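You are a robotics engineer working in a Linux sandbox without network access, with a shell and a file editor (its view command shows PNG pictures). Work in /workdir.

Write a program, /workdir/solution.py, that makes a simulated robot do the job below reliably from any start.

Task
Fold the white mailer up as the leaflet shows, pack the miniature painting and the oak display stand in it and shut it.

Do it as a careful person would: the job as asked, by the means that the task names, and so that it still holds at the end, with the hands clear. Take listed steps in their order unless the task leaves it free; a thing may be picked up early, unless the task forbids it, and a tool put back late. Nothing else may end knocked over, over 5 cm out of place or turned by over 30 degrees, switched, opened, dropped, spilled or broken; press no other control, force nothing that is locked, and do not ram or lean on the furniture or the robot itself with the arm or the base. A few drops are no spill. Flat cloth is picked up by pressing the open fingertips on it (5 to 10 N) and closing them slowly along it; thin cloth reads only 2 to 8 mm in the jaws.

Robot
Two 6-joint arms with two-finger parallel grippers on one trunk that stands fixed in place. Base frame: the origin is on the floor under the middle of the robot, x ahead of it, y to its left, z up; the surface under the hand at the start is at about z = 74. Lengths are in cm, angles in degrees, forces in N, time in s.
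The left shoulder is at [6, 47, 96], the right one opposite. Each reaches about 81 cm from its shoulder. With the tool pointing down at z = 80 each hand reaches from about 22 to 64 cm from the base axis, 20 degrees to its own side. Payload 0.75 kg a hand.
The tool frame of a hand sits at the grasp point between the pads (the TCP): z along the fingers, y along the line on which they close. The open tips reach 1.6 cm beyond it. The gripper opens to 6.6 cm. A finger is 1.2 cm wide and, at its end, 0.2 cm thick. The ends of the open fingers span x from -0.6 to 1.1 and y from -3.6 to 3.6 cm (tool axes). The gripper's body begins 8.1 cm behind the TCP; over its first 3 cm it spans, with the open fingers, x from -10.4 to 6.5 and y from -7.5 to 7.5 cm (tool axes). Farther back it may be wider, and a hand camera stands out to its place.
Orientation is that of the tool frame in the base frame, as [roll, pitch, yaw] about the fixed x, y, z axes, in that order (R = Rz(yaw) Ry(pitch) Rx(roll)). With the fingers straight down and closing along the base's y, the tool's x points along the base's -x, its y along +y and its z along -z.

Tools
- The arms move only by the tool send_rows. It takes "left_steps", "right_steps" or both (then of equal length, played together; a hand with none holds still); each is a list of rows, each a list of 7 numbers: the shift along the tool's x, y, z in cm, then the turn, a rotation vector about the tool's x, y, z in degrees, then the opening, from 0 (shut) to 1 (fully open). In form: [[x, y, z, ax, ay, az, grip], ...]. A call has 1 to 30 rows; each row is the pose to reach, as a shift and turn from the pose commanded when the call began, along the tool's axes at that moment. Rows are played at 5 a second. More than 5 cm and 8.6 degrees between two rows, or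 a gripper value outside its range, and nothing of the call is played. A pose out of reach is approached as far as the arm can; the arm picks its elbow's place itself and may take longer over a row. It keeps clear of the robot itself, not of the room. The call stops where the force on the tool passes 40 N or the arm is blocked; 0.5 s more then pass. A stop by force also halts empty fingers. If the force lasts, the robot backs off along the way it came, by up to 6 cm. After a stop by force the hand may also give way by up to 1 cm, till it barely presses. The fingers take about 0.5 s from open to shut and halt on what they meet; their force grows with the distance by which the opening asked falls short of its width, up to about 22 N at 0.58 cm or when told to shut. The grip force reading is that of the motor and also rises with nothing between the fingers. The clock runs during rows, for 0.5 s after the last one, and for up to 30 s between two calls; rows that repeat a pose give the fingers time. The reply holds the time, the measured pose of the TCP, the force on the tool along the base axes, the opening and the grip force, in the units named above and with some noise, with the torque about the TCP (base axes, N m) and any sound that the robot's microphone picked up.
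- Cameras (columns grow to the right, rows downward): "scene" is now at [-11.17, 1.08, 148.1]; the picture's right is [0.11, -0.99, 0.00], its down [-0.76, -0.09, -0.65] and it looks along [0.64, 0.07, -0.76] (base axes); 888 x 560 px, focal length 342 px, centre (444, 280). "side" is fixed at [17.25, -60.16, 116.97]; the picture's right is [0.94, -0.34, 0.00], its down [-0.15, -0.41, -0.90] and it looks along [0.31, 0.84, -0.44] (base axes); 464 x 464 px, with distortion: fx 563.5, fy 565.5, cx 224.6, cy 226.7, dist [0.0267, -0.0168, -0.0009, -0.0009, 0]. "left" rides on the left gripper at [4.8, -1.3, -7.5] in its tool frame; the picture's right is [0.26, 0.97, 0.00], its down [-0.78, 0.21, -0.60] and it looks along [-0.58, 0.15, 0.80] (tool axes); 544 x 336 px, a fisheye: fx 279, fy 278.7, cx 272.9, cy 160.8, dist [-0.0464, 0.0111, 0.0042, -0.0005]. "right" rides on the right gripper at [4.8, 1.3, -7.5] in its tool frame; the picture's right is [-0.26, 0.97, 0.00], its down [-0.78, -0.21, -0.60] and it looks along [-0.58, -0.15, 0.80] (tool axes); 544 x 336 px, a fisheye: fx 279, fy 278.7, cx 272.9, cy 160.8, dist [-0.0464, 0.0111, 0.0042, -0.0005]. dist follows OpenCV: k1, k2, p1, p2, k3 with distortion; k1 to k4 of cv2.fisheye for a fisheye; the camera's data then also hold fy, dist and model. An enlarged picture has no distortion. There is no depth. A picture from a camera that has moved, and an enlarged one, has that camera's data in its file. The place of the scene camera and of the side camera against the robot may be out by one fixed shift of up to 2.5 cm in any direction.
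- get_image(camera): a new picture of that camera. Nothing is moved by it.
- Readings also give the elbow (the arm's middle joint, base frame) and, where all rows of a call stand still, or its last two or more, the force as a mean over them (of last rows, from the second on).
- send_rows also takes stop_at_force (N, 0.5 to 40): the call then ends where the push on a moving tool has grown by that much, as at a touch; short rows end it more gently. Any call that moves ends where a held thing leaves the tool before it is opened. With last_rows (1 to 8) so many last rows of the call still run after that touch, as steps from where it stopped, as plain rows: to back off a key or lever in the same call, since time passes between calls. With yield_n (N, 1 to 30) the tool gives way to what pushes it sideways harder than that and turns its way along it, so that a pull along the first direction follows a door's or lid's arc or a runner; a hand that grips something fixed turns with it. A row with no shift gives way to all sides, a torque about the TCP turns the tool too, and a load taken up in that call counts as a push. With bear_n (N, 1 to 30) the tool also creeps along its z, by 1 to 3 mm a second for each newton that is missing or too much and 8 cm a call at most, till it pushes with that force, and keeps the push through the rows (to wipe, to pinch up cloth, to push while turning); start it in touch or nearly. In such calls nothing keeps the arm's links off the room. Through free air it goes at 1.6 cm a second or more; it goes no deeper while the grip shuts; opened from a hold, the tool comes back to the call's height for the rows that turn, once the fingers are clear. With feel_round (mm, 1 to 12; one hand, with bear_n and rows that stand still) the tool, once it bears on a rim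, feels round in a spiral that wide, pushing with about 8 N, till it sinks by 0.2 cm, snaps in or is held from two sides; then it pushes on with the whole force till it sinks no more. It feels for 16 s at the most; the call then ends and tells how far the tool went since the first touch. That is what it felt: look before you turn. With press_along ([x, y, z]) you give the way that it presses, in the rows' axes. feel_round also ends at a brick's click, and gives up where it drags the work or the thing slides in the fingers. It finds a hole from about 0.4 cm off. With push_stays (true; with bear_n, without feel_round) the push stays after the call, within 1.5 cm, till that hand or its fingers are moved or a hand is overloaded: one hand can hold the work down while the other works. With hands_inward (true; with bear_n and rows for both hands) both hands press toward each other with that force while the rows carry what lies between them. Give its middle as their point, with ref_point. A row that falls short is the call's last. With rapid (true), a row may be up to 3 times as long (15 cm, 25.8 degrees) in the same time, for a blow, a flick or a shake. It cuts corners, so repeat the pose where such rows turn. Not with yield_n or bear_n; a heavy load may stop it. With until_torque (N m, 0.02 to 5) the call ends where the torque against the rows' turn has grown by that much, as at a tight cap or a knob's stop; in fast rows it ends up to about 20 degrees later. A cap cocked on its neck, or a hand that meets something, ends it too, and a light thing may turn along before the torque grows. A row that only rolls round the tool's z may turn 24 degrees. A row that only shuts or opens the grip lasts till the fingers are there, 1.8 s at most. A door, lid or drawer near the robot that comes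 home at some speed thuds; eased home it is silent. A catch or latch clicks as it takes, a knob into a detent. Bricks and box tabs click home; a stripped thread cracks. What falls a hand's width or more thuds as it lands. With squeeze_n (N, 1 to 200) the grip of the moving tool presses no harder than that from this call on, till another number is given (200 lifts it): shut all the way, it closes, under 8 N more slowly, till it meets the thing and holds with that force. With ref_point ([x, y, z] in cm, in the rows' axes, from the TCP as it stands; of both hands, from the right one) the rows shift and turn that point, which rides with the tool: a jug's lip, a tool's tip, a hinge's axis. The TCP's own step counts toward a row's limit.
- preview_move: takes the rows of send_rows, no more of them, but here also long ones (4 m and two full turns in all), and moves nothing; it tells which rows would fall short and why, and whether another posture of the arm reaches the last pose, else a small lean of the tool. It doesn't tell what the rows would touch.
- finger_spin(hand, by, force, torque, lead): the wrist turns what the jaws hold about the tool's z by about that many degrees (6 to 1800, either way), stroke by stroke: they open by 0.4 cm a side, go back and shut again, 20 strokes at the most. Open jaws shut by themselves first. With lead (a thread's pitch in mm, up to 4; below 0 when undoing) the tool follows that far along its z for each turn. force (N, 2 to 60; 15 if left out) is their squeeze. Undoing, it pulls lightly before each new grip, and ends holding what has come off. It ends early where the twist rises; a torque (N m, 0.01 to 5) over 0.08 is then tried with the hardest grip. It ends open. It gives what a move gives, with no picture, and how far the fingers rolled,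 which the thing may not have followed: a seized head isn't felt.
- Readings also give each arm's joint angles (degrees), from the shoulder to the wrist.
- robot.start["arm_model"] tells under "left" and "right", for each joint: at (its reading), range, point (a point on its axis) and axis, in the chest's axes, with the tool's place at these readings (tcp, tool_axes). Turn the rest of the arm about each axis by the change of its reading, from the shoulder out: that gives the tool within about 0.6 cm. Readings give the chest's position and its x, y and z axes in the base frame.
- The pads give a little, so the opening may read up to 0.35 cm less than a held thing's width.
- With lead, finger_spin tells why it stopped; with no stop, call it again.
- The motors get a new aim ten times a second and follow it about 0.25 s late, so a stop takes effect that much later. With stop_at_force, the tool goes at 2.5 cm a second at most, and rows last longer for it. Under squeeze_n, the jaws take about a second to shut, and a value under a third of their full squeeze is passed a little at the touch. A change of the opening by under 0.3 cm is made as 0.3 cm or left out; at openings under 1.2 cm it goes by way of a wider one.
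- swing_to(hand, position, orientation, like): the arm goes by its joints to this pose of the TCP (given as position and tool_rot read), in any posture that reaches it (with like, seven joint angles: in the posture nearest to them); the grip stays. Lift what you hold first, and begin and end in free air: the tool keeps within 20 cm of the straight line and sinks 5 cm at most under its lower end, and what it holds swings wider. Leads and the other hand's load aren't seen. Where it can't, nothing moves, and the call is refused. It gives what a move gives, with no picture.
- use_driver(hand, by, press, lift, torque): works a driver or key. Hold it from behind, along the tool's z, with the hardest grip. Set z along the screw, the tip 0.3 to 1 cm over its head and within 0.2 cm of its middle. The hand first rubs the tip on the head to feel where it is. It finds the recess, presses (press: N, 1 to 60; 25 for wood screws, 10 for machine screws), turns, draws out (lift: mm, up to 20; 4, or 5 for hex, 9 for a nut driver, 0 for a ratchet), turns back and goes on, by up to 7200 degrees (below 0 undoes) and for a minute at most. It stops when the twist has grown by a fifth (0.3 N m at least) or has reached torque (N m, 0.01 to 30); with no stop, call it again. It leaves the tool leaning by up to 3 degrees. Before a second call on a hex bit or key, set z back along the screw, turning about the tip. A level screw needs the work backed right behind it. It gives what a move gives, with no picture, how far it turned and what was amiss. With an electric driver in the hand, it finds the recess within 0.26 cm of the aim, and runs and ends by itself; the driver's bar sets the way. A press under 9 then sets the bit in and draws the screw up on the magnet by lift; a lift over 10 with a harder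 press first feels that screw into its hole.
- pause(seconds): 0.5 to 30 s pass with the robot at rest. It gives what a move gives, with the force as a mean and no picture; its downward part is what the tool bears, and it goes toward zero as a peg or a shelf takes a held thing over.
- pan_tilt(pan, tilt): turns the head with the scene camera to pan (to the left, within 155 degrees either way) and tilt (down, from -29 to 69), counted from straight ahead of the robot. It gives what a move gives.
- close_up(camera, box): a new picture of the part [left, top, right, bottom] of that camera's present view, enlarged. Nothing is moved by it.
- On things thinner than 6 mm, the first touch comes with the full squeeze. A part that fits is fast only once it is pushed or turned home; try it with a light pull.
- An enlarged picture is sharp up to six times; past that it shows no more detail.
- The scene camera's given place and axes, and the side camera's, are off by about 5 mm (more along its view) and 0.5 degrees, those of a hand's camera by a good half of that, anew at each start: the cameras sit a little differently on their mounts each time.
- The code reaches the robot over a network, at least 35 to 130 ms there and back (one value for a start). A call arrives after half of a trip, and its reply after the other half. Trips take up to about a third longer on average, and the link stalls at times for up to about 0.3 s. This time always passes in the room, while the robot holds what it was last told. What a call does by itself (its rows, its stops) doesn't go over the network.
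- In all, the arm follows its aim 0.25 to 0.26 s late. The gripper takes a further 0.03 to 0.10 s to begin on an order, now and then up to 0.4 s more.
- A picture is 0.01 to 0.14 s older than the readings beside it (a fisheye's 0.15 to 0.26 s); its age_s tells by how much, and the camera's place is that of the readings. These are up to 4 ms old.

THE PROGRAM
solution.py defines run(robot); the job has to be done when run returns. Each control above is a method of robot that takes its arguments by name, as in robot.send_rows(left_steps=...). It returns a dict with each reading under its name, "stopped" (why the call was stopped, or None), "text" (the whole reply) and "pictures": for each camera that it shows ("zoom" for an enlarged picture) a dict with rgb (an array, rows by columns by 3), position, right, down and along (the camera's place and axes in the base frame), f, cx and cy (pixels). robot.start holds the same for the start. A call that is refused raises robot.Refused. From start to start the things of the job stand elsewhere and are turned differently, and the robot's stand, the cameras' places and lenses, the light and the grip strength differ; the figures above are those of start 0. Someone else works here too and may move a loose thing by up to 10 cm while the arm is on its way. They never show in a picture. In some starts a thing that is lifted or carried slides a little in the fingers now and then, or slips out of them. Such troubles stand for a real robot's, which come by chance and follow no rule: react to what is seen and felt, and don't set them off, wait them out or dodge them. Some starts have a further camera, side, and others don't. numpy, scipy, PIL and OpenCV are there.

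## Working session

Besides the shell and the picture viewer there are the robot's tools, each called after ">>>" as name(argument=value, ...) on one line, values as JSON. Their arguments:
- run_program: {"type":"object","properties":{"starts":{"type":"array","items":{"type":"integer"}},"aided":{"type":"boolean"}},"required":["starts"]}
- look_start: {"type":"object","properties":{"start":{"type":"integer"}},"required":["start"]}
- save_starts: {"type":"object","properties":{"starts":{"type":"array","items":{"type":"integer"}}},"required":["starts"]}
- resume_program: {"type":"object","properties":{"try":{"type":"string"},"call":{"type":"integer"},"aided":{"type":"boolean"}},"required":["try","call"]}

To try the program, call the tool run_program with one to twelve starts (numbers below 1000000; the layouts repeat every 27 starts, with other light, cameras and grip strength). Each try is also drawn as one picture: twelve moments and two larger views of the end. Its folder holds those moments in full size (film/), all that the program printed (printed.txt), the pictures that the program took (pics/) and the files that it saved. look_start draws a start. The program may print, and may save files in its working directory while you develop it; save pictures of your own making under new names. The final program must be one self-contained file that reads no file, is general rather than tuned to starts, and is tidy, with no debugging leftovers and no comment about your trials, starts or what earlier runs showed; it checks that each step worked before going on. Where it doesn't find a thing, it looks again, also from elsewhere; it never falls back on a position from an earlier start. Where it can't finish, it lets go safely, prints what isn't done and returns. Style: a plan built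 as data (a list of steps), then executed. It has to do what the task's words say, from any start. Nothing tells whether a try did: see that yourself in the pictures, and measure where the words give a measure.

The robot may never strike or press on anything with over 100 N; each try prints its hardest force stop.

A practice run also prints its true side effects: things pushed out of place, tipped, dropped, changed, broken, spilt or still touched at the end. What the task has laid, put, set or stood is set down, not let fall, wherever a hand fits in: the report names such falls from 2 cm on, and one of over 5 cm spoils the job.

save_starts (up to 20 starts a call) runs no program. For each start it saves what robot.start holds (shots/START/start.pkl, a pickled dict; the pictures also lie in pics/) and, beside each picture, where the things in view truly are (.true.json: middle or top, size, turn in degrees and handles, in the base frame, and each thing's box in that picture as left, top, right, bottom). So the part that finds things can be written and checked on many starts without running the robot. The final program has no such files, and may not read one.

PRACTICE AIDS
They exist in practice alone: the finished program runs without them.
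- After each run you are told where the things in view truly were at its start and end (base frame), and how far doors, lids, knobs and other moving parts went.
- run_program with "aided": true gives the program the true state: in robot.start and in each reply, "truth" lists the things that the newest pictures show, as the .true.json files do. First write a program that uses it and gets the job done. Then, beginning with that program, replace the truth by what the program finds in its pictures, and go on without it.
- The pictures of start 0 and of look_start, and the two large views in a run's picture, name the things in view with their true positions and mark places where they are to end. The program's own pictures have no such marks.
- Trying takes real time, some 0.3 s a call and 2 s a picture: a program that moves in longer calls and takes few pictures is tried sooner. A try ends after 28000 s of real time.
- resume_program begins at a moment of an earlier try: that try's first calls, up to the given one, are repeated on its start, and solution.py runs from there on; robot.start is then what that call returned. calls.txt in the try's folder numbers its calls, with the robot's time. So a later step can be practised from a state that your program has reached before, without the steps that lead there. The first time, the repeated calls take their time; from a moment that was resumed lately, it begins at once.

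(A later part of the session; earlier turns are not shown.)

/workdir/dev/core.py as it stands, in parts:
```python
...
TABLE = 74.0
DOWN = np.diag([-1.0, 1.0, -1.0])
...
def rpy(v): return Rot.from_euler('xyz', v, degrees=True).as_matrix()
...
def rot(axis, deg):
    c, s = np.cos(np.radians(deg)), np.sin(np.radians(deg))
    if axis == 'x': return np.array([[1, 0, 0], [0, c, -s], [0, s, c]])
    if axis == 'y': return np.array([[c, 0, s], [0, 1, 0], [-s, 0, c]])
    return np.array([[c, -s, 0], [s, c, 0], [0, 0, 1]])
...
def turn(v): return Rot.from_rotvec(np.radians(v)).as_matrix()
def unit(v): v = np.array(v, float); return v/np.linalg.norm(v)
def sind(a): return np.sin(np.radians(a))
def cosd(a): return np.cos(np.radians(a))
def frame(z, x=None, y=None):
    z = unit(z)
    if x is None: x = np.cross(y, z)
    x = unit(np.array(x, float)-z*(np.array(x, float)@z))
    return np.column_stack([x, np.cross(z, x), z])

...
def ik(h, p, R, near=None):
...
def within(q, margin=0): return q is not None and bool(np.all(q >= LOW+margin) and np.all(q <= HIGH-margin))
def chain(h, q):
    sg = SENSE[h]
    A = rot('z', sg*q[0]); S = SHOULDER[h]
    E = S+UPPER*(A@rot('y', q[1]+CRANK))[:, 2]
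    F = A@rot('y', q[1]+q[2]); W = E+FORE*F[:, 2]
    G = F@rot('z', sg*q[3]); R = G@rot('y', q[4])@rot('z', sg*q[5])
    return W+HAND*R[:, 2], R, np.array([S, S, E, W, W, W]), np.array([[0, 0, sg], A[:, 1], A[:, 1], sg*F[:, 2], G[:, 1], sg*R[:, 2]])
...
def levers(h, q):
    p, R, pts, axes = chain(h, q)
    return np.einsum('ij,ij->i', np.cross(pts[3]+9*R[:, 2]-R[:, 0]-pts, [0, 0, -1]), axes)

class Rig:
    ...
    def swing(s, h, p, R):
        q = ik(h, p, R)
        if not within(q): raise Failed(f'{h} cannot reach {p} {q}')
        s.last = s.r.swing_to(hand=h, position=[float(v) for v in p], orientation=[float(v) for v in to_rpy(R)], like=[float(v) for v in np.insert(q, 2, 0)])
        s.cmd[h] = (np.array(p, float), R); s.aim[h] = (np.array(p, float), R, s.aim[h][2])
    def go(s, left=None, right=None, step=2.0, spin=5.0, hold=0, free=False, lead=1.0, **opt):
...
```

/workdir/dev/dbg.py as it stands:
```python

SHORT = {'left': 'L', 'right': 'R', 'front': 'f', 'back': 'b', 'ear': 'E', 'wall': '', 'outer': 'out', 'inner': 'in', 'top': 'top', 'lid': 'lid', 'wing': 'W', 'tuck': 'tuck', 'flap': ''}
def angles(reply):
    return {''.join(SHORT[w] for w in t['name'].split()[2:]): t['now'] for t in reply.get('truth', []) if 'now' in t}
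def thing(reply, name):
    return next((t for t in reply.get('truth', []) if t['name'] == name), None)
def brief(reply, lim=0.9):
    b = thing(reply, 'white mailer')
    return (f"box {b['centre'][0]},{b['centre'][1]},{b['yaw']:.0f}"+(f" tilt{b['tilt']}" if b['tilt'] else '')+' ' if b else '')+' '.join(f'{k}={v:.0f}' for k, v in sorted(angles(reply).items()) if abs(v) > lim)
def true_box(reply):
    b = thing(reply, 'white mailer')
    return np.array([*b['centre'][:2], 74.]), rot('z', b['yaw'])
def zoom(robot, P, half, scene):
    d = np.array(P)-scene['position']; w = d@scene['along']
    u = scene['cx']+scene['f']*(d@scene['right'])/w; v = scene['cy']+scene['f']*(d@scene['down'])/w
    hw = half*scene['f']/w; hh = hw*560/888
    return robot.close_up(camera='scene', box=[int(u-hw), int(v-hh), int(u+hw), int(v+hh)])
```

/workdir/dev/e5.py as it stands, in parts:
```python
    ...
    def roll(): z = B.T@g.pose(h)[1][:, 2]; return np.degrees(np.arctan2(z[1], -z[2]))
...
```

>>> run_program(starts=[4], aided=true)

```text
start 4: the program ran to its end; ended at 93 s after 52 calls; force stops 0; side effects: none; picture: runs/020_start4/film.png
truly, at the start (base frame, cm): white mailer middle [36.2, 12.9, 74.1], turned -126.0 degrees; miniature painting middle [35.5, 42.6, 74.9], turned -35.0 degrees; white mailer inside top [36.5, 12.7, 74.3], turned -126.0 degrees; oak display stand middle [43.8, -13.6, 74.8], turned -30.0 degrees; white mailer right wall top middle [27.1, 0.2, 74.1], turned to 0.0 degrees (shut 90.0, open 0.0); white mailer right outer wall middle [29.0, 2.9, 74.1], turned to -0.0 degrees (shut 90.0, open 0.0); white mailer right inner wall middle [25.2, -2.4, 74.1], turned to 0.0 degrees (shut 90.0, open 0.0); white mailer right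 back ear middle [36.4, -1.4, 74.1], turned to 0.0 degrees (shut 90.0, open 0.0); white mailer right front ear middle [22.6, 8.5, 74.1], turned to -0.0 degrees (shut 90.0, open 0.0); white mailer right lid wing middle [44.1, -5.5, 74.1], turned to 0.0 degrees (shut 90.0, open 0.0); white mailer back wall middle [43.2, 7.9, 74.1], turned to -0.0 degrees (shut 90.0, open 0.0); white mailer front wall middle [29.2, 17.9, 74.1], turned to 0.0 degrees (shut 90.0, open 0.0); white mailer lid middle [50.1, 3.0, 74.1], turned to -0.0 degrees (shut 90.0, open 0.0); white mailer left front ear middle [36.0, 27.2, 74.1], turned to -0.0 degrees (shut 90.0, open 0.0); white mailer left inner wall middle [47.2, 28.2, 74.1], turned to 0.0 degrees (shut 90.0, open 0.0); white mailer left wall top middle [45.3, 25.6, 74.1], turned to 0.0 degrees (shut 90.0, open 0.0)
truly, at the end (base frame, cm): white mailer middle [40.8, 9.0, 74.2], turned -128.0 degrees; miniature painting middle [35.5, 42.6, 74.9], turned -35.0 degrees; white mailer inside top [41.1, 8.7, 74.3], turned -128.0 degrees; oak display stand middle [43.7, -13.8, 74.8], turned -33.0 degrees; white mailer front wall middle [34.1, 14.2, 74.7], turned to 11.2 degrees (shut 90.0, open 0.0); white mailer left front ear middle [41.3, 23.2, 74.7], turned to 0.0 degrees (shut 90.0, open 0.0); white mailer left outer wall middle [48.4, 18.6, 74.2], turned to 0.0 degrees (shut 90.0, open 0.0); white mailer left wall top middle [50.5, 21.2, 74.2], turned to -0.0 degrees (shut 90.0, open 0.0); white mailer left inner wall middle [52.5, 23.7, 74.2], turned to -0.0 degrees (shut 90.0, open 0.0); white mailer back wall middle [47.5, 3.6, 74.2], turned to -0.4 degrees (shut 90.0, open 0.0); white mailer left back ear middle [54.6, 12.7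, 74.2], turned to 0.0 degrees (shut 90.0, open 0.0); white mailer right front ear middle [27.1, 5.2, 74.7], turned to 0.0 degrees (shut 90.0, open 0.0); white mailer right outer wall middle [33.2, -0.7, 74.2], turned to 0.0 degrees (shut 90.0, open 0.0); white mailer right wall top middle [31.1, -3.3, 74.2], turned to 0.0 degrees (shut 90.0, open 0.0); white mailer right back ear middle [40.3, -5.3, 74.2], turned to 0.1 degrees (shut 90.0, open 0.0); white mailer right inner wall middle [29.1, -5.8, 74.2], turned to 0.0 degrees (shut 90.0, open 0.0)
truly, parts that move: white mailer right wall top turns from 90 (shut) to 0 (open) degrees: 0 at the start, 0 to 0.1 on the way, 0 at the end; white mailer right outer wall turns from 90 (shut) to 0 (open) degrees: -0 at the start, -0 to 0.3 on the way, 0 at the end; white mailer right inner wall turns from 90 (shut) to 0 (open) degrees: 0 at the start, 0 to 0 on the way, 0 at the end; white mailer right back ear turns from 90 (shut) to 0 (open) degrees: 0 at the start, 0 to 0.1 on the way, 0.1 at the end; white mailer right front ear turns from 90 (shut) to 0 (open) degrees: -0 at the start, -0 to -0 on the way, 0 at the end; white mailer right lid wing turns from 90 (shut) to 0 (open) degrees: 0 at the start, 0 to 0 on the way, 0 at the end; white mailer back wall turns from 90 (shut) to 0 (open) degrees: -0 at the start, -0.4 to -0 on the way, -0.4 at the end; white mailer front wall turns from 90 (shut) to 0 (open) degrees: 0 at the start, 0 to 31.2 on the way, 11.2 at the end
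 4.17 0.0 Fz 12.5 M 0.06 box 36.3,12.2,-127 f=13
-55 A [-7.62  3.61] B [-5.3   0.44] roll -53.8 3.93 0.0 Fz 13.4 M 0.46 box 36.3,12.3,-126 f=13
open A [-8.71  5.61] B [-5.01  0.41] roll -54.5 6.38 0.1 Fz 10.0 M -0.19 box 36.5,12.1,-127 f=13
back A [-11.33   0.27] B [-4.81  0.31] roll 0.4 6.52 0.1 Fz 8.3 M 0.05 box 36.7,12.0,-127 f=13
up A [-11.58   2.14] B [-4.99  2.2 ] roll 0.6 6.59 0.0 Fz -9.6 M 0.4 box 36.6,12.2,-127 f=13
pinch 65 4 A [-8.54  0.6 ] B [-4.62  2.29] roll 23.3 4.27 0.1 Fz 3.1 M -0.23 box 38.5,10.5,-129 f=12
pinch 65 0 A [-6.98  1.22] B [-6.28  1.52] roll 23.3 0.76 26.4 Fz 5.6 M 0.21 box 39.8,9.6,-129 f=15
  ! ['stopped in row 3 (left hand): the held thing left the tool; the commanded pose is now the measured one']
pinch 80 0 A [-5.96  1.53] B [-5.96  1.53] roll 9.0 0.0 20.4 Fz -0.7 M 0.15 box 40.9,8.7,-129 f=12
pinch 95 0 A [-5.1   2.09] B [-5.1   2.09] roll -3.8 0.0 20.3 Fz 2.6 M 0.27 box 40.9,8.7,-129 f=12
pinch 110 0 A [-4.86  1.97] B [-4.86  1.97] roll -18.9 0.0 20.7 Fz 3.5 M 0.32 box 40.9,8.7,-129 f=12
pinch 125 0 A [-4.43  1.92] B [-4.43  1.92] roll -34.0 0.0 20.3 Fz 3.6 M 0.35 box 40.9,8.7,-129 f=12
pinch 110 0 A [-4.76  1.96] B [-4.76  1.96] roll -19.5 0.0 20.6 Fz -5.9 M -0.31 box 40.9,8.8,-129 f=11
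pinch 95 0 A [-5.09  2.13] B [-5.09  2.13] roll -4.3 0.0 20.3 Fz -5.3 M -0.31 box 40.9,8.8,-129 f=11
pinch 95 4 A [-7.25  2.04] B [-3.26  1.75] roll -4.1 4.0 0.0 Fz 5.0 M -0.38 box 40.9,8.8,-129 f=11
box 40.9,8.8,-129 f=11
pinch 95 0 A [-5.15  1.88] B [-5.15  1.88] roll -4.1 0.0 19.9 Fz 1.5 M 0.38 box 40.9,8.8,-129 f=11
pinch 110 0 A [-4.66  1.97] B [-4.66  1.97] roll -18.9 0.0 20.7 Fz 2.9 M 0.39 box 40.9,8.8,-129 f=11
pinch 125 0 A [-4.5   1.84] B [-4.5   1.84] roll -33.8 0.0 20.8 Fz 3.8 M 0.33 box 40.9,8.8,-129 f=11
pinch 135 0 A [-4.35  1.68] B [-4.35  1.68] roll -44.1 0.0 20.0 Fz 5.5 M 0.3 box 40.9,8.8,-129 f=11
pinch 105 0 A [-4.95  1.94] B [-4.95  1.94] roll -14.5 0.0 20.3 Fz -6.2 M -0.3 box 40.8,9.0,-128 f=11
pinch 105 4 A [-6.94  2.43] B [-3.06  1.43] roll -14.4 4.0 0.0 Fz 3.6 M -0.42 box 40.8,9.0,-128 f=11
box 40.8,9.0,-128 f=11
pinch 80 6.6 A [-9.81  7.91] B [-3.35  9.19] roll 11.2 6.59 0.1 Fz -4.9 M -0.36 box 40.8,9.0,-128 f=11
pinch 95 6.6 A [-7.89  8.83] B [-1.31  8.4 ] roll -3.8 6.59 0.0 Fz 0.5 M 0.25 box 40.8,9.0,-128 f=11
pinch 110 6.6 A [-5.71  9.25] B [0.53 7.14] roll -18.7 6.59 0.1 Fz 1.5 M 0.31 box 40.8,9.0,-128 f=11
pinch 125 6.6 A [-3.53  9.22] B [1.94 5.56] roll -33.8 6.59 0.1 Fz 1.3 M 0.28 box 40.8,9.0,-128 f=11
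```

```bash
cd /workdir && head -16 runs/020_start4/printed.txt
```

```text
down A [-11.57   0.05] B [-5.12  0.32] roll 2.4 6.52 0.0 Fz 18.5 M -0.19 box 36.4,12.8,-126 
press A [-11.12   0.07] B [-4.72  0.31] roll 2.1 6.47 0.1 Fz 22.3 M 0.96 box 36.6,12.5,-126 
close A [-10.61   0.1 ] B [-4.42  0.33] roll 2.1 6.26 8.3 Fz 28.0 M 0.8 box 37.0,12.2,-125 
-2 A [-10.55   0.26] B [-4.36  0.34] roll 0.7 6.26 8.3 Fz 28.0 M 1.1 box 37.0,12.2,-125 f=2
-15 A [-9.9   1.56] B [-4.35  0.36] roll -12.2 5.74 0.0 Fz 22.7 M 0.74 box 37.0,12.1,-125 
-30 A [-8.94  2.45] B [-4.93  0.39] roll -27.2 4.56 0.1 Fz 13.8 M 0.69 box 36.5,12.3,-125 
-45 A [-8.35  3.49] B [-5.1   0.45] roll -43.1 4.49 0.1 Fz 14.4 M 0.56 box 36.3,12.4,-125 
-55 A [-7.88  4.03] B [-5.23  0.47] roll -53.5 4.48 0.0 Fz 14.2 M 0.47 box 36.1,12.5,-126 
open A [-8.65  5.56] B [-5.07  0.46] roll -55.0 6.29 0.0 Fz 11.9 M -0.21 box 36.2,12.4,-126 
back A [-10.82   0.12] B [-4.39  0.31] roll 1.7 6.43 0.2 Fz 22.0 M 0.34 box 36.6,12.0,-127 
close A [-10.36   0.1 ] B [-4.27  0.32] roll 2.1 6.09 5.0 Fz 24.5 M 1.01 box 36.7,11.9,-127 
-15 A [-10.05   1.68] B [-4.18  0.34] roll -12.8 6.02 6.5 Fz 23.8 M 1.1 box 36.8,11.8,-127 f=16
-30 A [-9.42  3.16] B [-4.15  0.39] roll -27.7 5.95 5.2 Fz 20.0 M 0.95 box 36.8,11.8,-127 f=31
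-45 A [-8.25  3.31] B [-5.23  0.43] roll -43.6 4.17 0.0 Fz 12.5 M 0.06 box 36.3,12.2,-127 f=13
-55 A [-7.62  3.61] B [-5.3   0.44] roll -53.8 3.93 0.0 Fz 13.4 M 0.46 box 36.3,12.3,-126 f=13
open A [-8.71  5.61] B [-5.01  0.41] roll -54.5 6.38 0.1 Fz 10.0 M -0.19 box 36.5,12.1,-127 f=13
```

```bash
cd /workdir && cat > tmp/kp.py <<'E'
exec(open('/workdir/dev/core.py').read())
import sys
T=pickle.load(open(sys.argv[1],'rb')); h=sys.argv[2]
D=[];TA=[];LV=[]
for cmd,r in T:
    if r['stopped']: continue
    raw=np.delete(np.array(r[h+'_joint angles']),2)
    p=np.array(r[h+'_position']);R=rpy(r[h+'_tool_rot'])
    q=ik(h,p,R,raw); qc=ik(h,*cmd[h],raw)
    p,R,pts,ax=chain(h,q)
    F=np.array(r[h+'_contact_force']);M=np.array(r[h+'_torque'])*100
    tau=np.einsum('ij,ij->i',ax,np.cross(p-pts,F)+M)
    D.append(q-qc);TA.append(tau);LV.append(levers(h,q))
D=np.array(D);TA=np.array(TA);LV=np.array(LV)
for j in range(6):
    A=np.column_stack([TA[:,j],LV[:,j],np.ones(len(D))]) if j else np.column_stack([TA[:,j],np.ones(len(D))])
    c=np.linalg.lstsq(A,D[:,j],rcond=None)[0]
    print(j,'kp Ncm/deg %.1f'%(1/c[0]),c[1:].round(3),'res %.3f'%np.std(D[:,j]-A@c),'range',D[:,j].min().round(2),D[:,j].max().round(2),'tau',TA[:,j].min().round(),TA[:,j].max().round(),'lev',LV[:,j].mean().round(1))
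E
python tmp/kp.py runs/020_start4/trace.pkl left
```

```text
0 kp Ncm/deg 281.4 [-0.04] res 0.147 range -0.47 0.4 tau -78.0 83.0 lev 0.0
1 kp Ncm/deg 604.9 [-0.05  2.16] res 0.917 range -2.07 2.0 tau -883.0 283.0 lev 41.6
2 kp Ncm/deg 778.8 [ 0.03 -0.4 ] res 0.306 range -0.78 1.19 tau -716.0 552.0 lev 19.4
3 kp Ncm/deg -475.9 [10.03 -4.27] res 5.173 range -0.43 25.44 tau -33.0 33.0 lev 0.5
4 kp Ncm/deg -624.6 [0.06 0.45] res 0.562 range -1.02 2.15 tau -350.0 380.0 lev -2.3
5 kp Ncm/deg 6.5 [-6.89 -3.07] res 4.642 range -25.71 0.79 tau -12.0 25.0 lev -0.2
```

```bash
cd /workdir && cat >> tmp/kp.py <<'E'
for i in range(len(D)): print(i,' | '.join('%5.2f %5.0f'%(D[i,j],TA[i,j]) for j in range(6)), ' lev',LV[i,1:3].round())
E
python tmp/kp.py runs/020_start4/trace.pkl left | tail -n +7 | head -36
```

```text
0 -0.47   -21 | -0.22  -217 | -0.04  -185 |  0.00   -24 |  0.72   -20 | -0.54   -12  lev [35. 18.]
1 -0.38    -0 |  0.03    40 |  0.69   363 |  0.05     5 |  0.20   226 | -0.19     4  lev [36. 18.]
2 -0.27     3 |  2.00   283 |  0.15    82 |  0.15    -6 |  0.11   -55 | -0.50    -2  lev [35. 18.]
3 -0.10    -9 |  1.97   240 |  0.08    34 |  0.02     6 |  0.65   -21 | -0.31     3  lev [35. 18.]
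4 -0.14   -39 | -0.74  -531 |  0.22   -46 |  0.05   -27 |  0.59   125 | -0.22    -7  lev [36. 17.]
5 -0.14     5 | -1.70  -573 |  0.77   253 | -0.14   -12 |  0.01   227 |  0.06     0  lev [36. 17.]
6  0.07   -28 | -1.77  -712 |  0.25   307 | -0.33     1 |  0.65   305 |  0.51     9  lev [37. 18.]
7  0.07   -20 | -2.07  -720 |  0.65   327 | -0.43   -15 | -0.05   315 |  0.79    12  lev [37. 18.]
8 -0.16   -48 | -1.68  -699 |  0.10    51 | -0.33   -33 | -0.01   258 |  0.33     4  lev [40. 19.]
9 -0.25     3 | -1.36  -490 |  0.32   -46 | -0.10    10 | -0.62   159 |  0.16    10  lev [43. 19.]
10 -0.15   -11 | -0.88  -420 |  0.17   115 | -0.18    -3 | -0.11   295 | -0.02     1  lev [46. 19.]
11 -0.09    -2 | -0.89  -342 |  0.72   192 | -0.15    -4 | -0.30   349 | -0.15     1  lev [48. 19.]
12 -0.07   -34 |  0.05  -762 | -0.30  -558 |  0.05    20 |  1.26    13 | -0.17    -2  lev [48. 19.]
13  0.19    53 | -0.63  -883 | -0.54  -505 |  0.34    33 |  0.69   -79 |  0.09    14  lev [37. 18.]
14  0.28    80 | -1.46  -609 |  0.32   343 |  0.09    33 |  0.30   285 |  0.08     7  lev [37. 18.]
15  0.02    -5 | -1.67  -654 |  0.42   260 |  0.06   -14 |  0.24   356 |  0.16     8  lev [40. 19.]
16 -0.07    11 | -1.64  -607 |  0.33   137 | -0.03    11 |  0.15   335 |  0.71    25  lev [44. 19.]
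17  0.04     4 | -0.88  -429 |  0.60   -36 | -0.06    16 | -0.02   216 | -0.04     2  lev [47. 19.]
18 -0.04    25 | -0.68  -253 |  0.80   274 |  0.17     3 | -0.25   370 | -0.20     2  lev [48. 19.]
19 -0.07   -46 |  0.01  -806 | -0.01  -716 |  0.15    33 |  0.56   -99 | -0.14    -6  lev [48. 19.]
20  0.40    83 |  0.43  -438 | -0.71  -433 |  0.29    32 |  1.13  -133 | -0.27     0  lev [37. 18.]
21  0.27    53 |  1.78   189 |  0.33  -145 | -0.08    10 | -0.31  -171 |  0.30    -6  lev [36. 19.]
22 -0.10    27 | -0.45  -147 | -0.78  -167 | 23.38     2 |  2.15   -43 | -22.79     5  lev [34. 17.]
23  0.30    77 | -0.37  -134 | -0.67    95 | 25.44    -8 |  1.76    10 | -25.71   -12  lev [34. 17.]
24  0.20   -24 | -0.83    87 |  0.78   411 |  0.09   -20 | -0.61   215 | -0.01    -2  lev [41. 21.]
25  0.18    27 | -0.86   119 |  1.08   503 | -0.02   -11 | -0.84   292 | -0.28    -3  lev [45. 21.]
26  0.28    58 | -0.74   170 |  0.70   522 | -0.09     1 | -0.53   320 | -0.02    -6  lev [48. 21.]
27 -0.13   -12 |  1.76   -61 | -0.75  -542 |  0.28    16 |  0.63  -350 | -0.33     0  lev [45. 21.]
28 -0.17   -21 |  1.46   -17 | -0.62  -451 |  0.16     3 |  0.67  -264 | -0.21     4  lev [41. 21.]
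29 -0.01    18 | -0.62  -243 |  0.10  -237 |  0.21    -1 | -0.20   -39 | -0.34    -2  lev [41. 21.]
30 -0.17   -78 | -0.45   119 |  0.62   417 |  0.02   -23 | -0.51   199 | -0.11     3  lev [41. 21.]
31  0.15    24 | -0.56   126 |  0.47   485 | -0.03   -17 | -0.53   271 | -0.29    -8  lev [45. 21.]
32  0.26    49 | -0.94   158 |  1.19   513 | -0.14    -0 | -1.02   319 | -0.27     1  lev [48. 21.]
33  0.08    40 | -0.83   163 |  1.19   516 |  0.07    -8 | -0.88   366 | -0.37    -1  lev [50. 21.]
34 -0.14   -20 |  1.70    -2 | -0.53  -455 |  0.26     6 |  0.50  -300 | -0.44    -1  lev [44. 21.]
35  0.20     8 | -0.49  -184 | -0.24  -185 |  0.09    22 |  0.27   -22 | -0.15     5  lev [44. 21.]
```

```bash
cd /workdir && cat > dev/vis.py <<'E'

# ---------------------------------------------------------------- the mailer's shape
THICK = 0.3


def _panels():
    """name: (parent, point on the crease, way out from the crease, cut edges), all in the flat blank's frame."""
    def arc(cx, cy, r, a, b, n=5):
        return [(cx+r*cosd(t), cy+r*sind(t)) for t in np.linspace(a, b, n)]
    ear = [(8.97, 5.95), (13.75, 5.95), (14.1, 6.3), (14.1, 9.75), (11.6, 11.2), (8.97, 11.37)]
    inner = [(15.92, 5.4), (21.4, 5.07), (21.4, 4.05), (21.7, 3.95), (21.7, 2.0), (21.4, 1.9)]
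    tuck = [(7.7, 22.5), *arc(5.9, 25.9, 1.8, 0, 90)]
    out = {
        'floor': (None, (0, 0), (0, 0), [[(-9.32, -5.65)], [(9.32, -5.65)], [(9.32, 5.65)], [(-9.32, 5.65)]]),
        'front': ('floor', (0, -5.65), (0, -1), [[(8.97, -5.65)], [(8.97, -11.55), *arc(0, -11.55, 1.1, 0, 180), (-8.97, -11.55)], [(-8.97, -5.65)]]),
        'back': ('floor', (0, 5.65), (0, 1), [[(8.97, 5.65)], [(8.97, 11.55)], [(-8.97, 11.55)], [(-8.97, 5.65)]]),
        'lid': ('back', (0, 11.55), (0, 1), [[(8.18, 11.55)], [(8.18, 22.5)], [(-8.18, 22.5)], [(-8.18, 11.55)]]),
        'tuck': ('lid', (0, 22.5), (0, 1), [tuck+[(-x, y) for x, y in tuck[::-1]]])}
    for side, s in (('left', -1), ('right', 1)):
        def put(name, parent, x, cuts):
            out[f'{side} {name}'] = (parent, (s*x, 0), (s, 0), [[(s*a, b) for a, b in cut] for cut in cuts])
        put('front ear', 'front', 8.99, [[(x, -y) for x, y in ear]])
        put('back ear', 'back', 8.99, [ear])
        put('outer', 'floor', 9.32, [[(9.32, 5.8), (15.22, 5.8)], [(15.22, -5.8), (9.32, -5.8)]])
        put('top', f'{side} outer', 15.22, [[(15.22, 5.4), (15.92, 5.4)], [(15.92, -5.4), (15.22, -5.4)]])
        put('inner', f'{side} top', 15.92, [inner+[(x, -y) for x, y in inner[::-1]]])
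        put('wing', 'lid', 8.18, [[(8.18, 11.7), (13.1, 16.5), (13.1, 20.2), (8.18, 21.8)]])
    return out


PANELS = _panels()
OUTLINES = {name: np.array([p for cut in cuts for p in cut], float) for name, (_, _, _, cuts) in PANELS.items()}


def _rim(name, spacing=0.5):
    """Points along a panel's cut edges, and the way out of the panel at each."""
    x, y = OUTLINES[name].T
    sense = np.sign(np.sum(x*np.roll(y, -1)-y*np.roll(x, -1)))
    rim = []
    for cut in PANELS[name][3]:
        for a, b in zip(np.array(cut[:-1]), np.array(cut[1:])):
            n = int(round(np.linalg.norm(b-a)/spacing)); d = unit(b-a)
            rim += [(*(a+(b-a)*(i+0.5)/n), sense*d[1], -sense*d[0]) for i in range(n)]
    return np.array(rim).reshape(-1, 4)


RIMS = {name: _rim(name) for name in PANELS}


def placed(state):
    """Rotation and origin of every panel, for a state with x, y, yaw and the creases' angles."""
    out = {'floor': (rot('z', state['yaw']), np.array([state['x'], state['y'], TABLE+THICK/2]))}
    for name, (parent, at, way, _) in PANELS.items():
        if parent:
            R, p = out[parent]; at = np.array([*at, 0.]); a = state.get(name, 0.)
            K = np.array([[0, 0, -way[0]], [0, 0, -way[1]], [way[0], way[1], 0]])
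            fold = np.eye(3)+sind(a)*K+(1-cosd(a))*K@K
            out[name] = (R@fold, p+R@(at-fold@at))
    return out


# ---------------------------------------------------------------- cameras
class View:
    def __init__(self, picture):
        self.picture = picture
        self.rgb = np.asarray(picture['rgb'])[..., :3].astype(np.uint8)
        self.at = np.array(picture['position'], float)
        self.axes = Rot.from_matrix(np.column_stack([picture[k] for k in ('right', 'down', 'along')])).as_matrix()
        self.f = np.array([picture['f'], picture.get('fy') or picture['f']], float)
        self.centre = np.array([picture['cx'], picture['cy']], float)
        self.dist = picture.get('dist'); self.fisheye = 'fish' in str(picture.get('model'))

    def pixels(self, points, state={}):
        at, axes = self.pose(state)
        v = (np.asarray(points, float)-at)@axes
        if self.fisheye:
            r = np.hypot(v[..., 0], v[..., 1])+1e-9; t = np.arctan2(r, v[..., 2])
            scale = t*(1+sum(k*t**(2*i+2) for i, k in enumerate(self.dist)))/r
        else:
            scale = 1/np.maximum(v[..., 2], 1e-3)
        return v[..., :2]*scale[..., None]*self.f+self.centre

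    def pose(self, state):
        shift = np.array([state.get('cam '+k, 0.) for k in 'xyz']); twist = np.array([state.get('cam r'+k, 0.) for k in 'xyz'])
        return self.at+shift, (turn(twist)@self.axes if twist.any() else self.axes)

    def sample(self, image, px):
        return cv2.remap(image, px[..., 0].astype(np.float32)-HALF, px[..., 1].astype(np.float32)-HALF, cv2.INTER_LINEAR, borderMode=cv2.BORDER_REPLICATE)

    def inside(self, px, margin=3):
        return np.all((px > margin) & (px < np.array(self.rgb.shape[1::-1])-margin), axis=-1)


HALF = 0.5


def hidden(points, eye, panels, own):
    """Which points another panel hides from the eye."""
    out = np.zeros(len(points), bool)
    for name, (R, p) in panels.items():
        a = (eye-p)@R; b = (points-p)@R
        t = a[2]/(a[2]-b[:, 2]+1e-9)
        hit = (a+t[:, None]*(b-a))[:, :2]
        poly = OUTLINES[name]; nxt = np.roll(poly, -1, 0)
        dy = nxt[:, 1]-poly[:, 1]
        crossing = ((poly[:, 1] > hit[:, 1:]) != (nxt[:, 1] > hit[:, 1:])) & (hit[:, :1] < poly[:, 0]+(hit[:, 1:]-poly[:, 1])*(nxt[:, 0]-poly[:, 0])/np.where(dy, dy, 1))
        out |= (crossing.sum(1) % 2 == 1) & (t > 0) & (t < 1) & (np.abs(b[:, 2]) > THICK) & (own != name)
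    return out


def fit(view, state, spread, reaches=(1.0, 0.5, 0.25, 0.12), use=None):
    """Moves the values named in spread (their likely errors) till the card's cut edges lie on those in the picture."""
    names = [n for n in (use or PANELS) if len(RIMS[n])]
    own = np.concatenate([[n]*len(RIMS[n]) for n in names])
    light = cv2.GaussianBlur(view.rgb[..., [0, 2]].min(2).astype(np.float32), (0, 0), 0.8)
    keys = list(spread); sigma = np.array([spread[k] for k in keys]); first = np.array([state.get(k, 0.) for k in keys]); value = first.copy()
    for reach in reaches:
        now = {**state, **dict(zip(keys, value))}; panels = placed(now); eye = view.pose(now)[0]
        face = {n: np.sign((eye-panels[n][1])@panels[n][0][:, 2])*THICK/2 for n in names}

        def rim(values, out=0., along=0.):
            moved = placed({**state, **dict(zip(keys, values))})
            return np.concatenate([np.column_stack([RIMS[n][:, :2]+out*RIMS[n][:, 2:]+along*RIMS[n][:, :1:-1]*[1, -1], np.full(len(RIMS[n]), face[n])])@moved[n][0].T+moved[n][1] for n in names])

        def seen(values, **offset):
            return view.pixels(rim(values, **offset), {**state, **dict(zip(keys, values))})
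        points = rim(value); px = seen(value)
        tangent = seen(value, along=0.1)-px; normal = tangent[:, ::-1]*[1, -1]; normal /= np.linalg.norm(normal, axis=1, keepdims=True)+1e-9
        widen = np.sum((seen(value, out=0.1)-px)*normal, 1)/0.1; normal *= np.sign(widen)[:, None]
        scale = view.f[0]/np.linalg.norm(points-eye, axis=1)
        steps = np.linspace(-1, 1, 41)*np.maximum(reach*scale, 3)[:, None]
        line = px[:, None]+steps[..., None]*normal[:, None]
        gap = np.maximum(1.2, 0.03*scale)[:, None, None]*normal[:, None]
        before = sum(view.sample(light, line-gap+k*tangent[:, None]) for k in (-1.5, 0, 1.5))/3
        after = sum(view.sample(light, line+gap+k*tangent[:, None]) for k in (-1.5, 0, 1.5))/3
        drop = (before-after)/(before+20)*(before > 70)
        best = np.argmax(drop*(1-0.3*np.linspace(-1, 1, 41)**2), 1); rows = np.arange(len(px))
        weight = np.clip(drop-0.7*drop[rows, best][:, None], 0, None)*(np.abs(np.arange(41)-best[:, None]) <= 6)+1e-12
        offset = (weight*steps).sum(1)/weight.sum(1)
        shown = view.inside(px) & ~hidden(points, eye, panels, own) & (np.abs(widen) > 0.12*scale)
        good = shown & (drop[rows, best] > 0.12) & (best > 0) & (best < 40)
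        target = px+offset[:, None]*normal

        def misses(values):
            return (np.sum((seen(values)-target)*normal, 1)/scale)[good]
        slope = np.column_stack([(misses(value+d)-misses(value))/0.01 for d in np.diag(sigma*0.01)])
        miss = misses(value); step = np.zeros(len(keys))
        for tol in reach*np.array([0.5, 0.3, 0.2, 0.2, 0.2]):
            w = 1/(1+((miss+slope@step)/tol)**2)**2/(3*tol)**2
            normal_matrix = slope.T@(slope*w[:, None])+np.eye(len(keys))
            step = -np.linalg.solve(normal_matrix, slope.T@(w*miss)+(value-first)/sigma)
        value = value+step*sigma
    on = np.zeros(len(px), bool); on[good] = np.abs(misses(value)) < 0.08
    return dict(state={**state, **dict(zip(keys, value))}, error=dict(zip(keys, sigma*np.sqrt(np.diag(np.linalg.inv(normal_matrix))))),
                found={n: int(on[own == n].sum()) for n in names}, shown={n: int(shown[own == n].sum()) for n in names},
                px=seen(value), on=on, vis=shown)
E
cat > dev/tools.py <<'E'
import json, glob, os
exec(open('/workdir/dev/core.py').read()); exec(open('/workdir/dev/vis.py').read())
def load(png):
    d = json.load(open(png[:-4]+'.json')); d['rgb'] = cv2.imread(png)[..., ::-1].copy(); return d
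def draw(view, res, scale=2):
    im = cv2.resize(view.rgb[..., ::-1], None, fx=scale, fy=scale, interpolation=cv2.INTER_CUBIC)
    for p, on, vis in zip(res['px'], res['on'], res['vis']):
        if vis: cv2.circle(im, tuple(int(v) for v in (p*scale-0.5)*16), 24, (0, 200, 0) if on else (0, 0, 255), -1, cv2.LINE_AA, 4)
    return im
E
cat runs/019_start4/pics/020_left.json; echo; cat runs/019_start4/pics/030_zoom.json; echo; python - <<'E'
import pickle
d=pickle.load(open('/workdir/shots/4/start.pkl','rb'))
for k,v in d['pictures'].items(): print(k,{a:b for a,b in v.items() if a!='rgb'})
E
```

```text
{"position": [32.29, 16.32, 83.48], "right": [-0.93, 0.3518, 0.1067], "down": [0.3397, 0.7113, 0.6154], "along": [0.1406, 0.6085, -0.781], "f": 279.0, "cx": 272.9, "cy": 160.8, "fy": 278.7, "dist": [-0.0464, 0.0111, 0.0042, -0.0005], "model": "fisheye", "age_s": 0.17}
{"position": [-13.02, 4.91, 147.54], "right": [0.5394, -0.842, 0.0], "down": [-0.6718, -0.4303, -0.6029], "along": [0.5077, 0.3253, -0.7978], "f": 3777.1, "cx": 26.6, "cy": 42.3, "age_s": 0.098}
scene {'position': array([-13.  ,   4.93, 147.55]), 'right': array([ 0.5391, -0.8422,  0.    ]), 'down': array([-0.672 , -0.4301, -0.6028]), 'along': array([ 0.5077,  0.325 , -0.7979]), 'f': 357.5, 'cx': 444.0, 'cy': 280.0, 'age_s': 0.103}
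right {'position': array([ 24.15,   0.51, 106.88]), 'right': array([ 0.2543,  0.967 , -0.0154]), 'down': array([ 0.7802, -0.1958,  0.5942]), 'along': array([ 0.5715, -0.1631, -0.8042]), 'f': 279.0, 'cx': 272.9, 'cy': 160.8, 'fy': 278.7, 'dist': array([-0.0464,  0.0111,  0.0042, -0.0005]), 'model': 'fisheye', 'age_s': 0.206}
left {'position': array([ 32.33,  39.51, 113.06]), 'right': array([-0.2556,  0.9668,  0.0021]), 'down': array([0.7816, 0.2054, 0.5891]), 'along': array([ 0.569 ,  0.1522, -0.8081]), 'f': 279.0, 'cx': 272.9, 'cy': 160.8, 'fy': 278.7, 'dist': array([-0.0464,  0.0111,  0.0042, -0.0005]), 'model': 'fisheye', 'age_s': 0.187}
side {'position': array([-24.76, -35.71, 113.69]), 'right': array([ 0.6711, -0.7414,  0.    ]), 'down': array([-0.2258, -0.2044, -0.9525]), 'along': array([ 0.7062,  0.6392, -0.3046]), 'f': 422.5, 'cx': 224.6, 'cy': 226.7, 'fy': 424.0, 'dist': array([ 0.0267, -0.0168, -0.0009, -0.0009,  0.    ]), 'model': 'radial', 'age_s': 0.098}
```

```bash
cd /workdir && cat > tmp/t1.py <<'E'
exec(open('/workdir/dev/tools.py').read())
ims=[]
for f,st in (('015_start4/pics/017_left',dict(x=36.2,y=12.9,yaw=-126)),('019_start4/pics/020_left',dict(x=36.9,y=12.2,yaw=-126,front=9)),('019_start4/pics/029_left',dict(x=36.9,y=12.2,yaw=-126,front=45)),('014_start4/pics/013_left',dict(x=36.7,y=13.6,yaw=-126))):
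    v=View(load('/workdir/runs/'+f+'.png'))
    sp={'cam x':.5,'cam y':.5,'cam z':.5,'cam rx':3,'cam ry':3,'cam rz':3}
    t=time.time(); r=fit(v,st,sp)
    print(f,{k:round(r['state'][k],2) for k in sp},np.array(list(r['error'].values())),r['on'].sum(),r['vis'].sum(),round(time.time()-t,2))
    ims.append(draw(v,r,1.4))
cv2.imwrite('/workdir/tmp/a.png',np.vstack([np.hstack(ims[:2]),np.hstack(ims[2:])]))
E
python tmp/t1.py
```

```text
015_start4/pics/017_left {'cam x': np.float64(0.11), 'cam y': np.float64(0.08), 'cam z': np.float64(0.07), 'cam rx': np.float64(-0.95), 'cam ry': np.float64(0.51), 'cam rz': np.float64(-1.05)} [0.06 0.12 0.07 0.29 0.2  0.2 ] 96 141 0.06
019_start4/pics/020_left {'cam x': np.float64(0.03), 'cam y': np.float64(-0.0), 'cam z': np.float64(0.0), 'cam rx': np.float64(-1.04), 'cam ry': np.float64(0.87), 'cam rz': np.float64(-1.17)} [0.07 0.17 0.11 0.68 0.31 0.22] 83 134 0.06
019_start4/pics/029_left {'cam x': np.float64(-0.21), 'cam y': np.float64(0.09), 'cam z': np.float64(0.13), 'cam rx': np.float64(-2.31), 'cam ry': np.float64(1.95), 'cam rz': np.float64(-1.17)} [0.12 0.13 0.11 0.58 0.32 0.4 ] 73 94 0.06
014_start4/pics/013_left {'cam x': np.float64(0.11), 'cam y': np.float64(0.1), 'cam z': np.float64(-0.03), 'cam rx': np.float64(-0.16), 'cam ry': np.float64(0.71), 'cam rz': np.float64(-0.81)} [0.08 0.16 0.11 0.22 0.18 0.12] 117 190 0.07
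```

View /workdir/tmp/a.png

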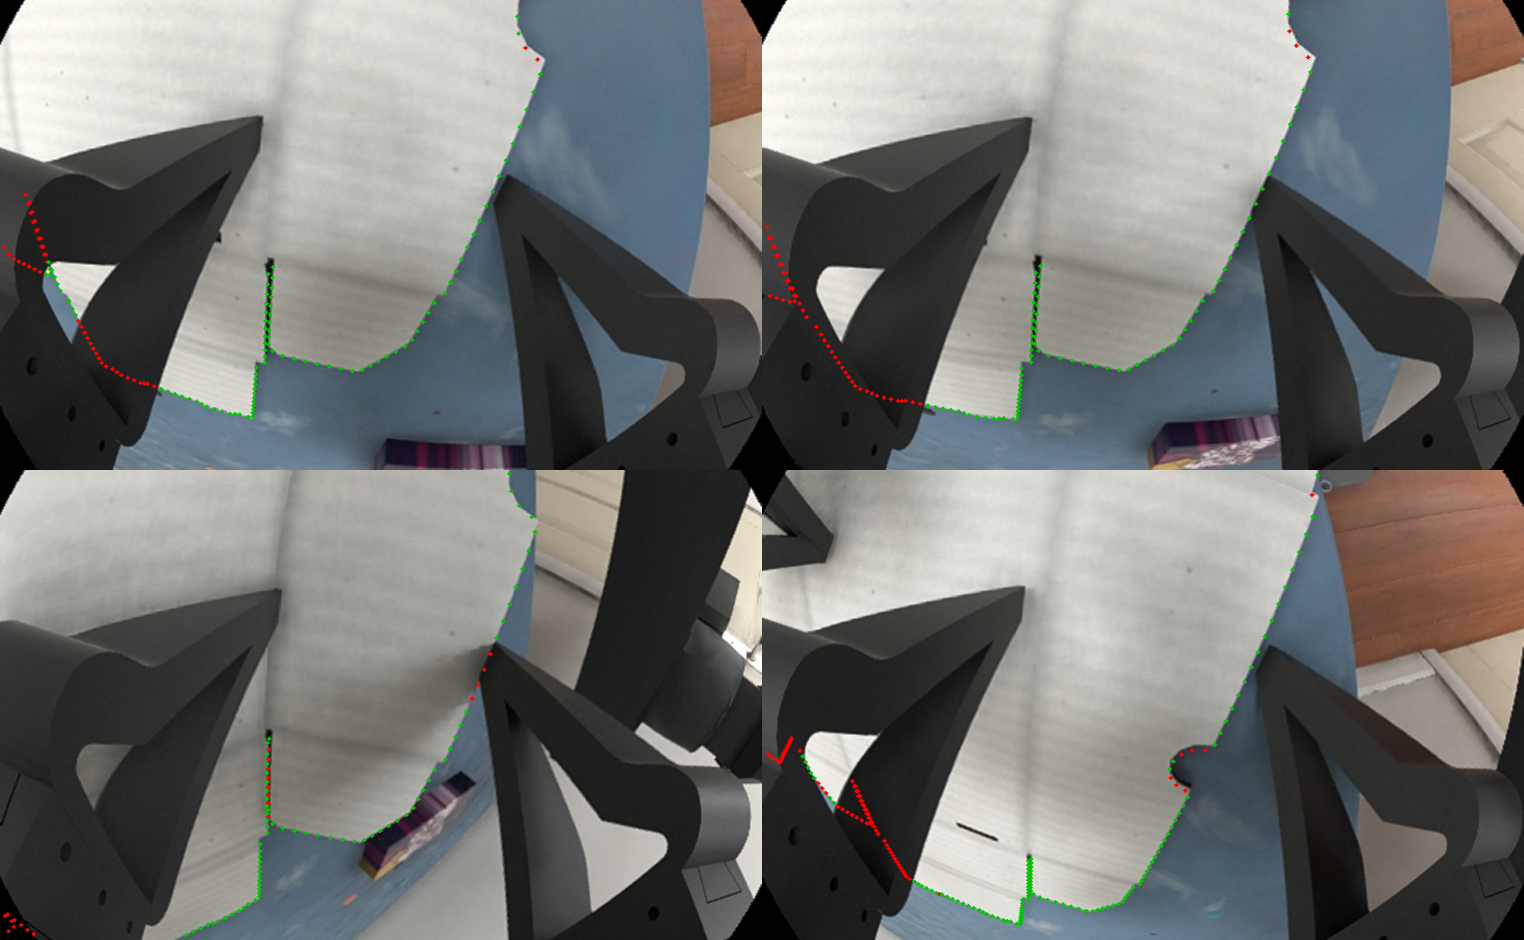

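```bash
cd /workdir && sed -i 's/arc(0, -11.55, 1.1, 0, 180)/arc(0, -11.55, 1.25, 0, 180)/' dev/vis.py && cat > tmp/t2.py <<'E'
exec(open('/workdir/dev/tools.py').read())
for s in range(27):
    if s==14: continue
    d=pickle.load(open(f'/workdir/shots/{s}/start.pkl','rb'))
    T=json.load(open(f'/workdir/shots/{s}/pics/000_scene.true.json'))['things']
    b=[t for t in T if t['name']=='white mailer']
    if not b: print(s,'none'); continue
    b=b[0]; st=dict(x=b['centre'][0],y=b['centre'][1],yaw=b['yaw'])
    out=f"{s:2d} {st['x']:.0f} {st['y']:3.0f} {st['yaw']:5.0f} "
    for c in ('left','right','scene'):
        v=View(d['pictures'][c])
        sp={'cam x':.5,'cam y':.5,'cam z':.5,'cam rx':3,'cam ry':3,'cam rz':3} if c!='scene' else {'cam x':1.5,'cam y':1.5,'cam z':1.5,'cam rx':.4,'cam ry':.4,'cam rz':.4}
        try: r=fit(v,st,sp,reaches=(3,2,1,.5,.25,.15))
        except Exception as e: out+=' | err'; continue
        out+=f" | {c[0]} {r['on'].sum():3d}/{r['vis'].sum():3d} "+' '.join('%4.1f'%r['state'][k] for k in sp) if r['on'].sum()>60 else ' | '+' '*39
    print(out)
E
python tmp/t2.py
```

```text
 0 28  11  -113  |                                         | r 136/254 -0.4  0.5 -0.4 -2.0 -2.5  1.4 | s 128/406  1.2 -0.8 -0.9 -0.0 -0.1 -0.3
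 1 36  17   -71  | l 153/260 -0.0 -0.5 -0.0  0.7 -1.3  0.4 | r 140/314  0.1  0.3 -0.5 -1.4 -0.1  2.6 | s 225/406 -1.1 -0.2 -1.3  0.2 -0.3 -0.1
 2 30  17   -62  | l  73/163  0.4 -0.0 -0.5  4.0  0.2 -1.7 | r 153/289 -0.2 -0.0 -0.3  0.2  1.0  3.7 | s 156/406  1.5 -0.6 -1.5 -0.0 -0.1 -0.2
 3 39  11   -77  | l 115/228 -0.2 -0.7  0.2  0.5 -0.9  2.0 |                                         | s 241/406 -0.2 -0.0 -2.2 -0.5 -0.0  0.4
 4 36  13  -126  | l 105/240  0.1 -0.1 -0.2 -1.8  0.2 -2.2 | r 160/311 -0.0  0.5  0.3 -0.1 -1.0  2.6 | s 158/406 -0.5  0.6 -1.9  0.2  0.1 -0.6
 5 33  15   -57  | l 111/191  0.0 -0.1 -0.3  2.3 -2.0  0.9 | r 145/288  0.1  0.2 -0.1  0.9  1.4 -2.4 | s 165/406  0.4 -0.1 -1.9 -0.1  0.1  0.1
 6 37  13   -93  | l 107/237 -0.2 -0.1  0.1 -3.0  2.7  1.1 | r 168/273 -0.5  0.4  0.1  2.2  0.9  1.4 | s 240/406 -0.6  0.7 -1.7 -0.8 -0.4  0.6
 7 31  14  -124  | l  88/149  0.1 -0.4 -0.0 -1.6 -0.6  0.6 | r 150/282  0.7  0.0 -0.4 -1.3  3.2 -4.2 | s 169/406  1.2 -0.2 -1.2 -0.1 -0.2 -0.1
 8 32  16  -125  |                                         | r 121/276  0.4  0.4 -0.6 -1.7  0.4 -0.4 | s 179/406  0.6 -0.7 -2.2 -0.3  0.2 -0.2
 9 32  19  -113  | l 152/309  0.0 -0.0 -0.2 -1.3  0.2 -1.3 |                                         | s 131/406 -0.5 -0.5 -2.9 -0.2  0.1 -0.1
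10 31  15   -78  | l 115/232  0.0 -0.3  0.2 -1.3  0.7 -0.5 | r 173/290  0.2  0.1 -0.3  0.8  1.5  1.3 | s 152/406  1.5 -0.6 -2.2  0.1 -0.2 -0.4
11 34  13  -123  | l  93/207 -0.2 -0.4 -0.1  3.1 -1.9 -2.7 | r  99/212  0.4  0.2 -0.6 -0.5 -2.8 -1.4 | s 187/406  1.5  0.3 -2.3 -0.2  0.1  0.0
12 30   9  -118  | l 106/219  0.1 -0.0 -0.5  1.4  0.9 -0.9 | r 138/264 -0.0  0.6 -0.6  0.3 -0.7 -2.8 | s 191/406  0.7 -0.5 -2.0 -0.0 -0.1 -0.5
13 30  17  -113  | l 104/250 -0.0  0.0  0.0  0.2  2.8  1.2 | r  87/286 -0.2  0.1  0.0 -0.9 -1.3  3.6 | s 154/406  0.9  0.2 -2.3 -0.3 -0.1  0.1
15 31  13  -104  | l  61/159  0.1 -0.2 -0.1  3.7 -1.3  0.7 | r 135/266 -0.5  0.2 -0.0  0.9 -1.9 -1.9 | s 139/406  0.6  0.9 -2.3 -0.0 -0.2 -0.1
16 34  13  -111  |                                         | r 140/303 -0.2  0.2  0.1  1.7  0.6 -1.0 | s 186/406 -0.5  0.5 -1.3 -0.2 -0.2 -0.3
17 29   9  -112  |                                         | r 120/198 -0.1 -0.1  0.1  0.4  1.1 -0.2 | s 147/406  1.3 -0.7 -2.4 -0.0  0.0 -0.3
18 29  15  -122  | l 107/185 -0.2 -0.4 -0.2 -0.7 -0.8  0.3 | r 148/258 -0.2  0.7 -0.7 -1.5 -2.8  2.2 | s 171/406  0.6 -0.5 -0.7 -0.5  0.0  0.4
19 32   7  -110  | l 109/207 -0.1 -0.5 -0.4 -2.5 -1.6  1.1 | r 157/304  0.1  0.4 -0.2  2.3  3.6 -3.0 | s 168/406 -0.7 -0.6 -1.7  0.1 -0.0 -0.5
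20 35  17  -109  | l 139/283 -0.5 -0.3  0.4 -2.0  1.4  4.5 | r  75/291 -0.2  0.1  0.1  1.6 -2.1  0.3 | s 233/406  1.1 -0.2 -2.2 -0.5  0.4  0.5
21 32   5  -116  | l  87/143  0.0 -0.7 -0.1  1.7 -1.8 -0.1 | r 145/246 -0.1 -0.0  0.4  1.1  2.3  0.8 | s 191/406  0.6 -0.8 -1.7 -0.2 -0.1  0.1
22 32  12   -95  | l  79/215 -0.1 -0.3 -0.1 -2.5 -0.8  0.6 | r 177/304 -0.5  0.8 -0.5  1.4 -1.4  3.5 | s 209/406 -0.4 -0.3 -3.0 -0.3 -0.1  0.2
23 30  12   -56  | l  83/163  0.1 -0.1 -0.1  1.5 -0.9  0.3 | r  94/212  0.0  0.6 -0.1  0.8  0.6  4.0 | s 168/406  0.7  0.2 -0.7  0.1 -0.1  0.0
24 33  16  -119  |                                         | r 129/292 -0.3  0.7 -0.5  1.3 -1.9  0.4 | s 135/406  0.3 -0.2 -1.4  0.2  0.1 -0.4
25 37   9   -58  | l 138/271  0.3 -0.3 -0.5  2.0 -1.4 -0.1 | r 139/306  0.2  0.2 -0.5  0.8 -0.4 -2.4 | s 217/406  2.1 -0.7 -1.8  0.2 -0.2 -0.0
26 32  16  -105  | l  73/166  0.0 -0.3 -0.2  3.5 -1.5 -0.4 | r 144/297  0.6  0.3 -0.1 -1.6  0.0  2.9 | s 179/406  0.0 -0.4 -2.9 -0.0 -0.0 -0.6
```

```bash
cd /workdir && cat > dev/e6.py <<'E'
def run(robot):
    g = Rig(robot); rng = np.random.default_rng(1); out = []
    C, B = true_box(robot.start)
    g.swing('right', np.array([25, -25, 100.]), DOWN)
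    for h, centre in (('left', C+[0, 4, 0]), ('right', np.array([C[0]-2, 2, 74]))):
        R = DOWN; g.swing(h, centre+[0, 0, 14], R); n = 0; prev = np.zeros(3)
        while n < 22:
            tilt = rng.uniform(-35, 35, 2); yaw = np.clip(prev[2]+rng.uniform(-90, 90), -140, 140)
            R = turn([*tilt, 0])@rot('z', yaw)@DOWN; p = centre+[*rng.uniform(-5, 5, 2), rng.uniform(8, 14)]
            q = ik(h, p, R)
            if not within(q, 6) or q[4] < 25 or q[2] < 25 or abs(q[3]) > 80: continue
            if (p+R@[-10.4, 0, -12])[2] < 80: continue
            try: g.go(**{h: [(p, R, 1)]}, step=4, spin=8, free=True)
            except Failed: g.swing(h, p, R)
            prev = [*tilt, yaw]; n += 1
            r = robot.get_image(camera=h)
            out.append((h, r['pictures'][h], {k: v for k, v in r.items() if k.startswith(h)}))
        g.swing(h, np.array([25, 30 if h == 'left' else -25, 100.]), DOWN)
    r = robot.get_image(camera='scene'); print(brief(r))
    z = zoom(robot, C+B@[0, 6, 0], 34, r['pictures']['scene'])
    pickle.dump((out, z['pictures']['zoom'], thing(r, 'white mailer')), open('cal.pkl', 'wb'))
E
cat dev/core.py dev/dbg.py dev/e6.py > solution.py
```

```text
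(no output)
```

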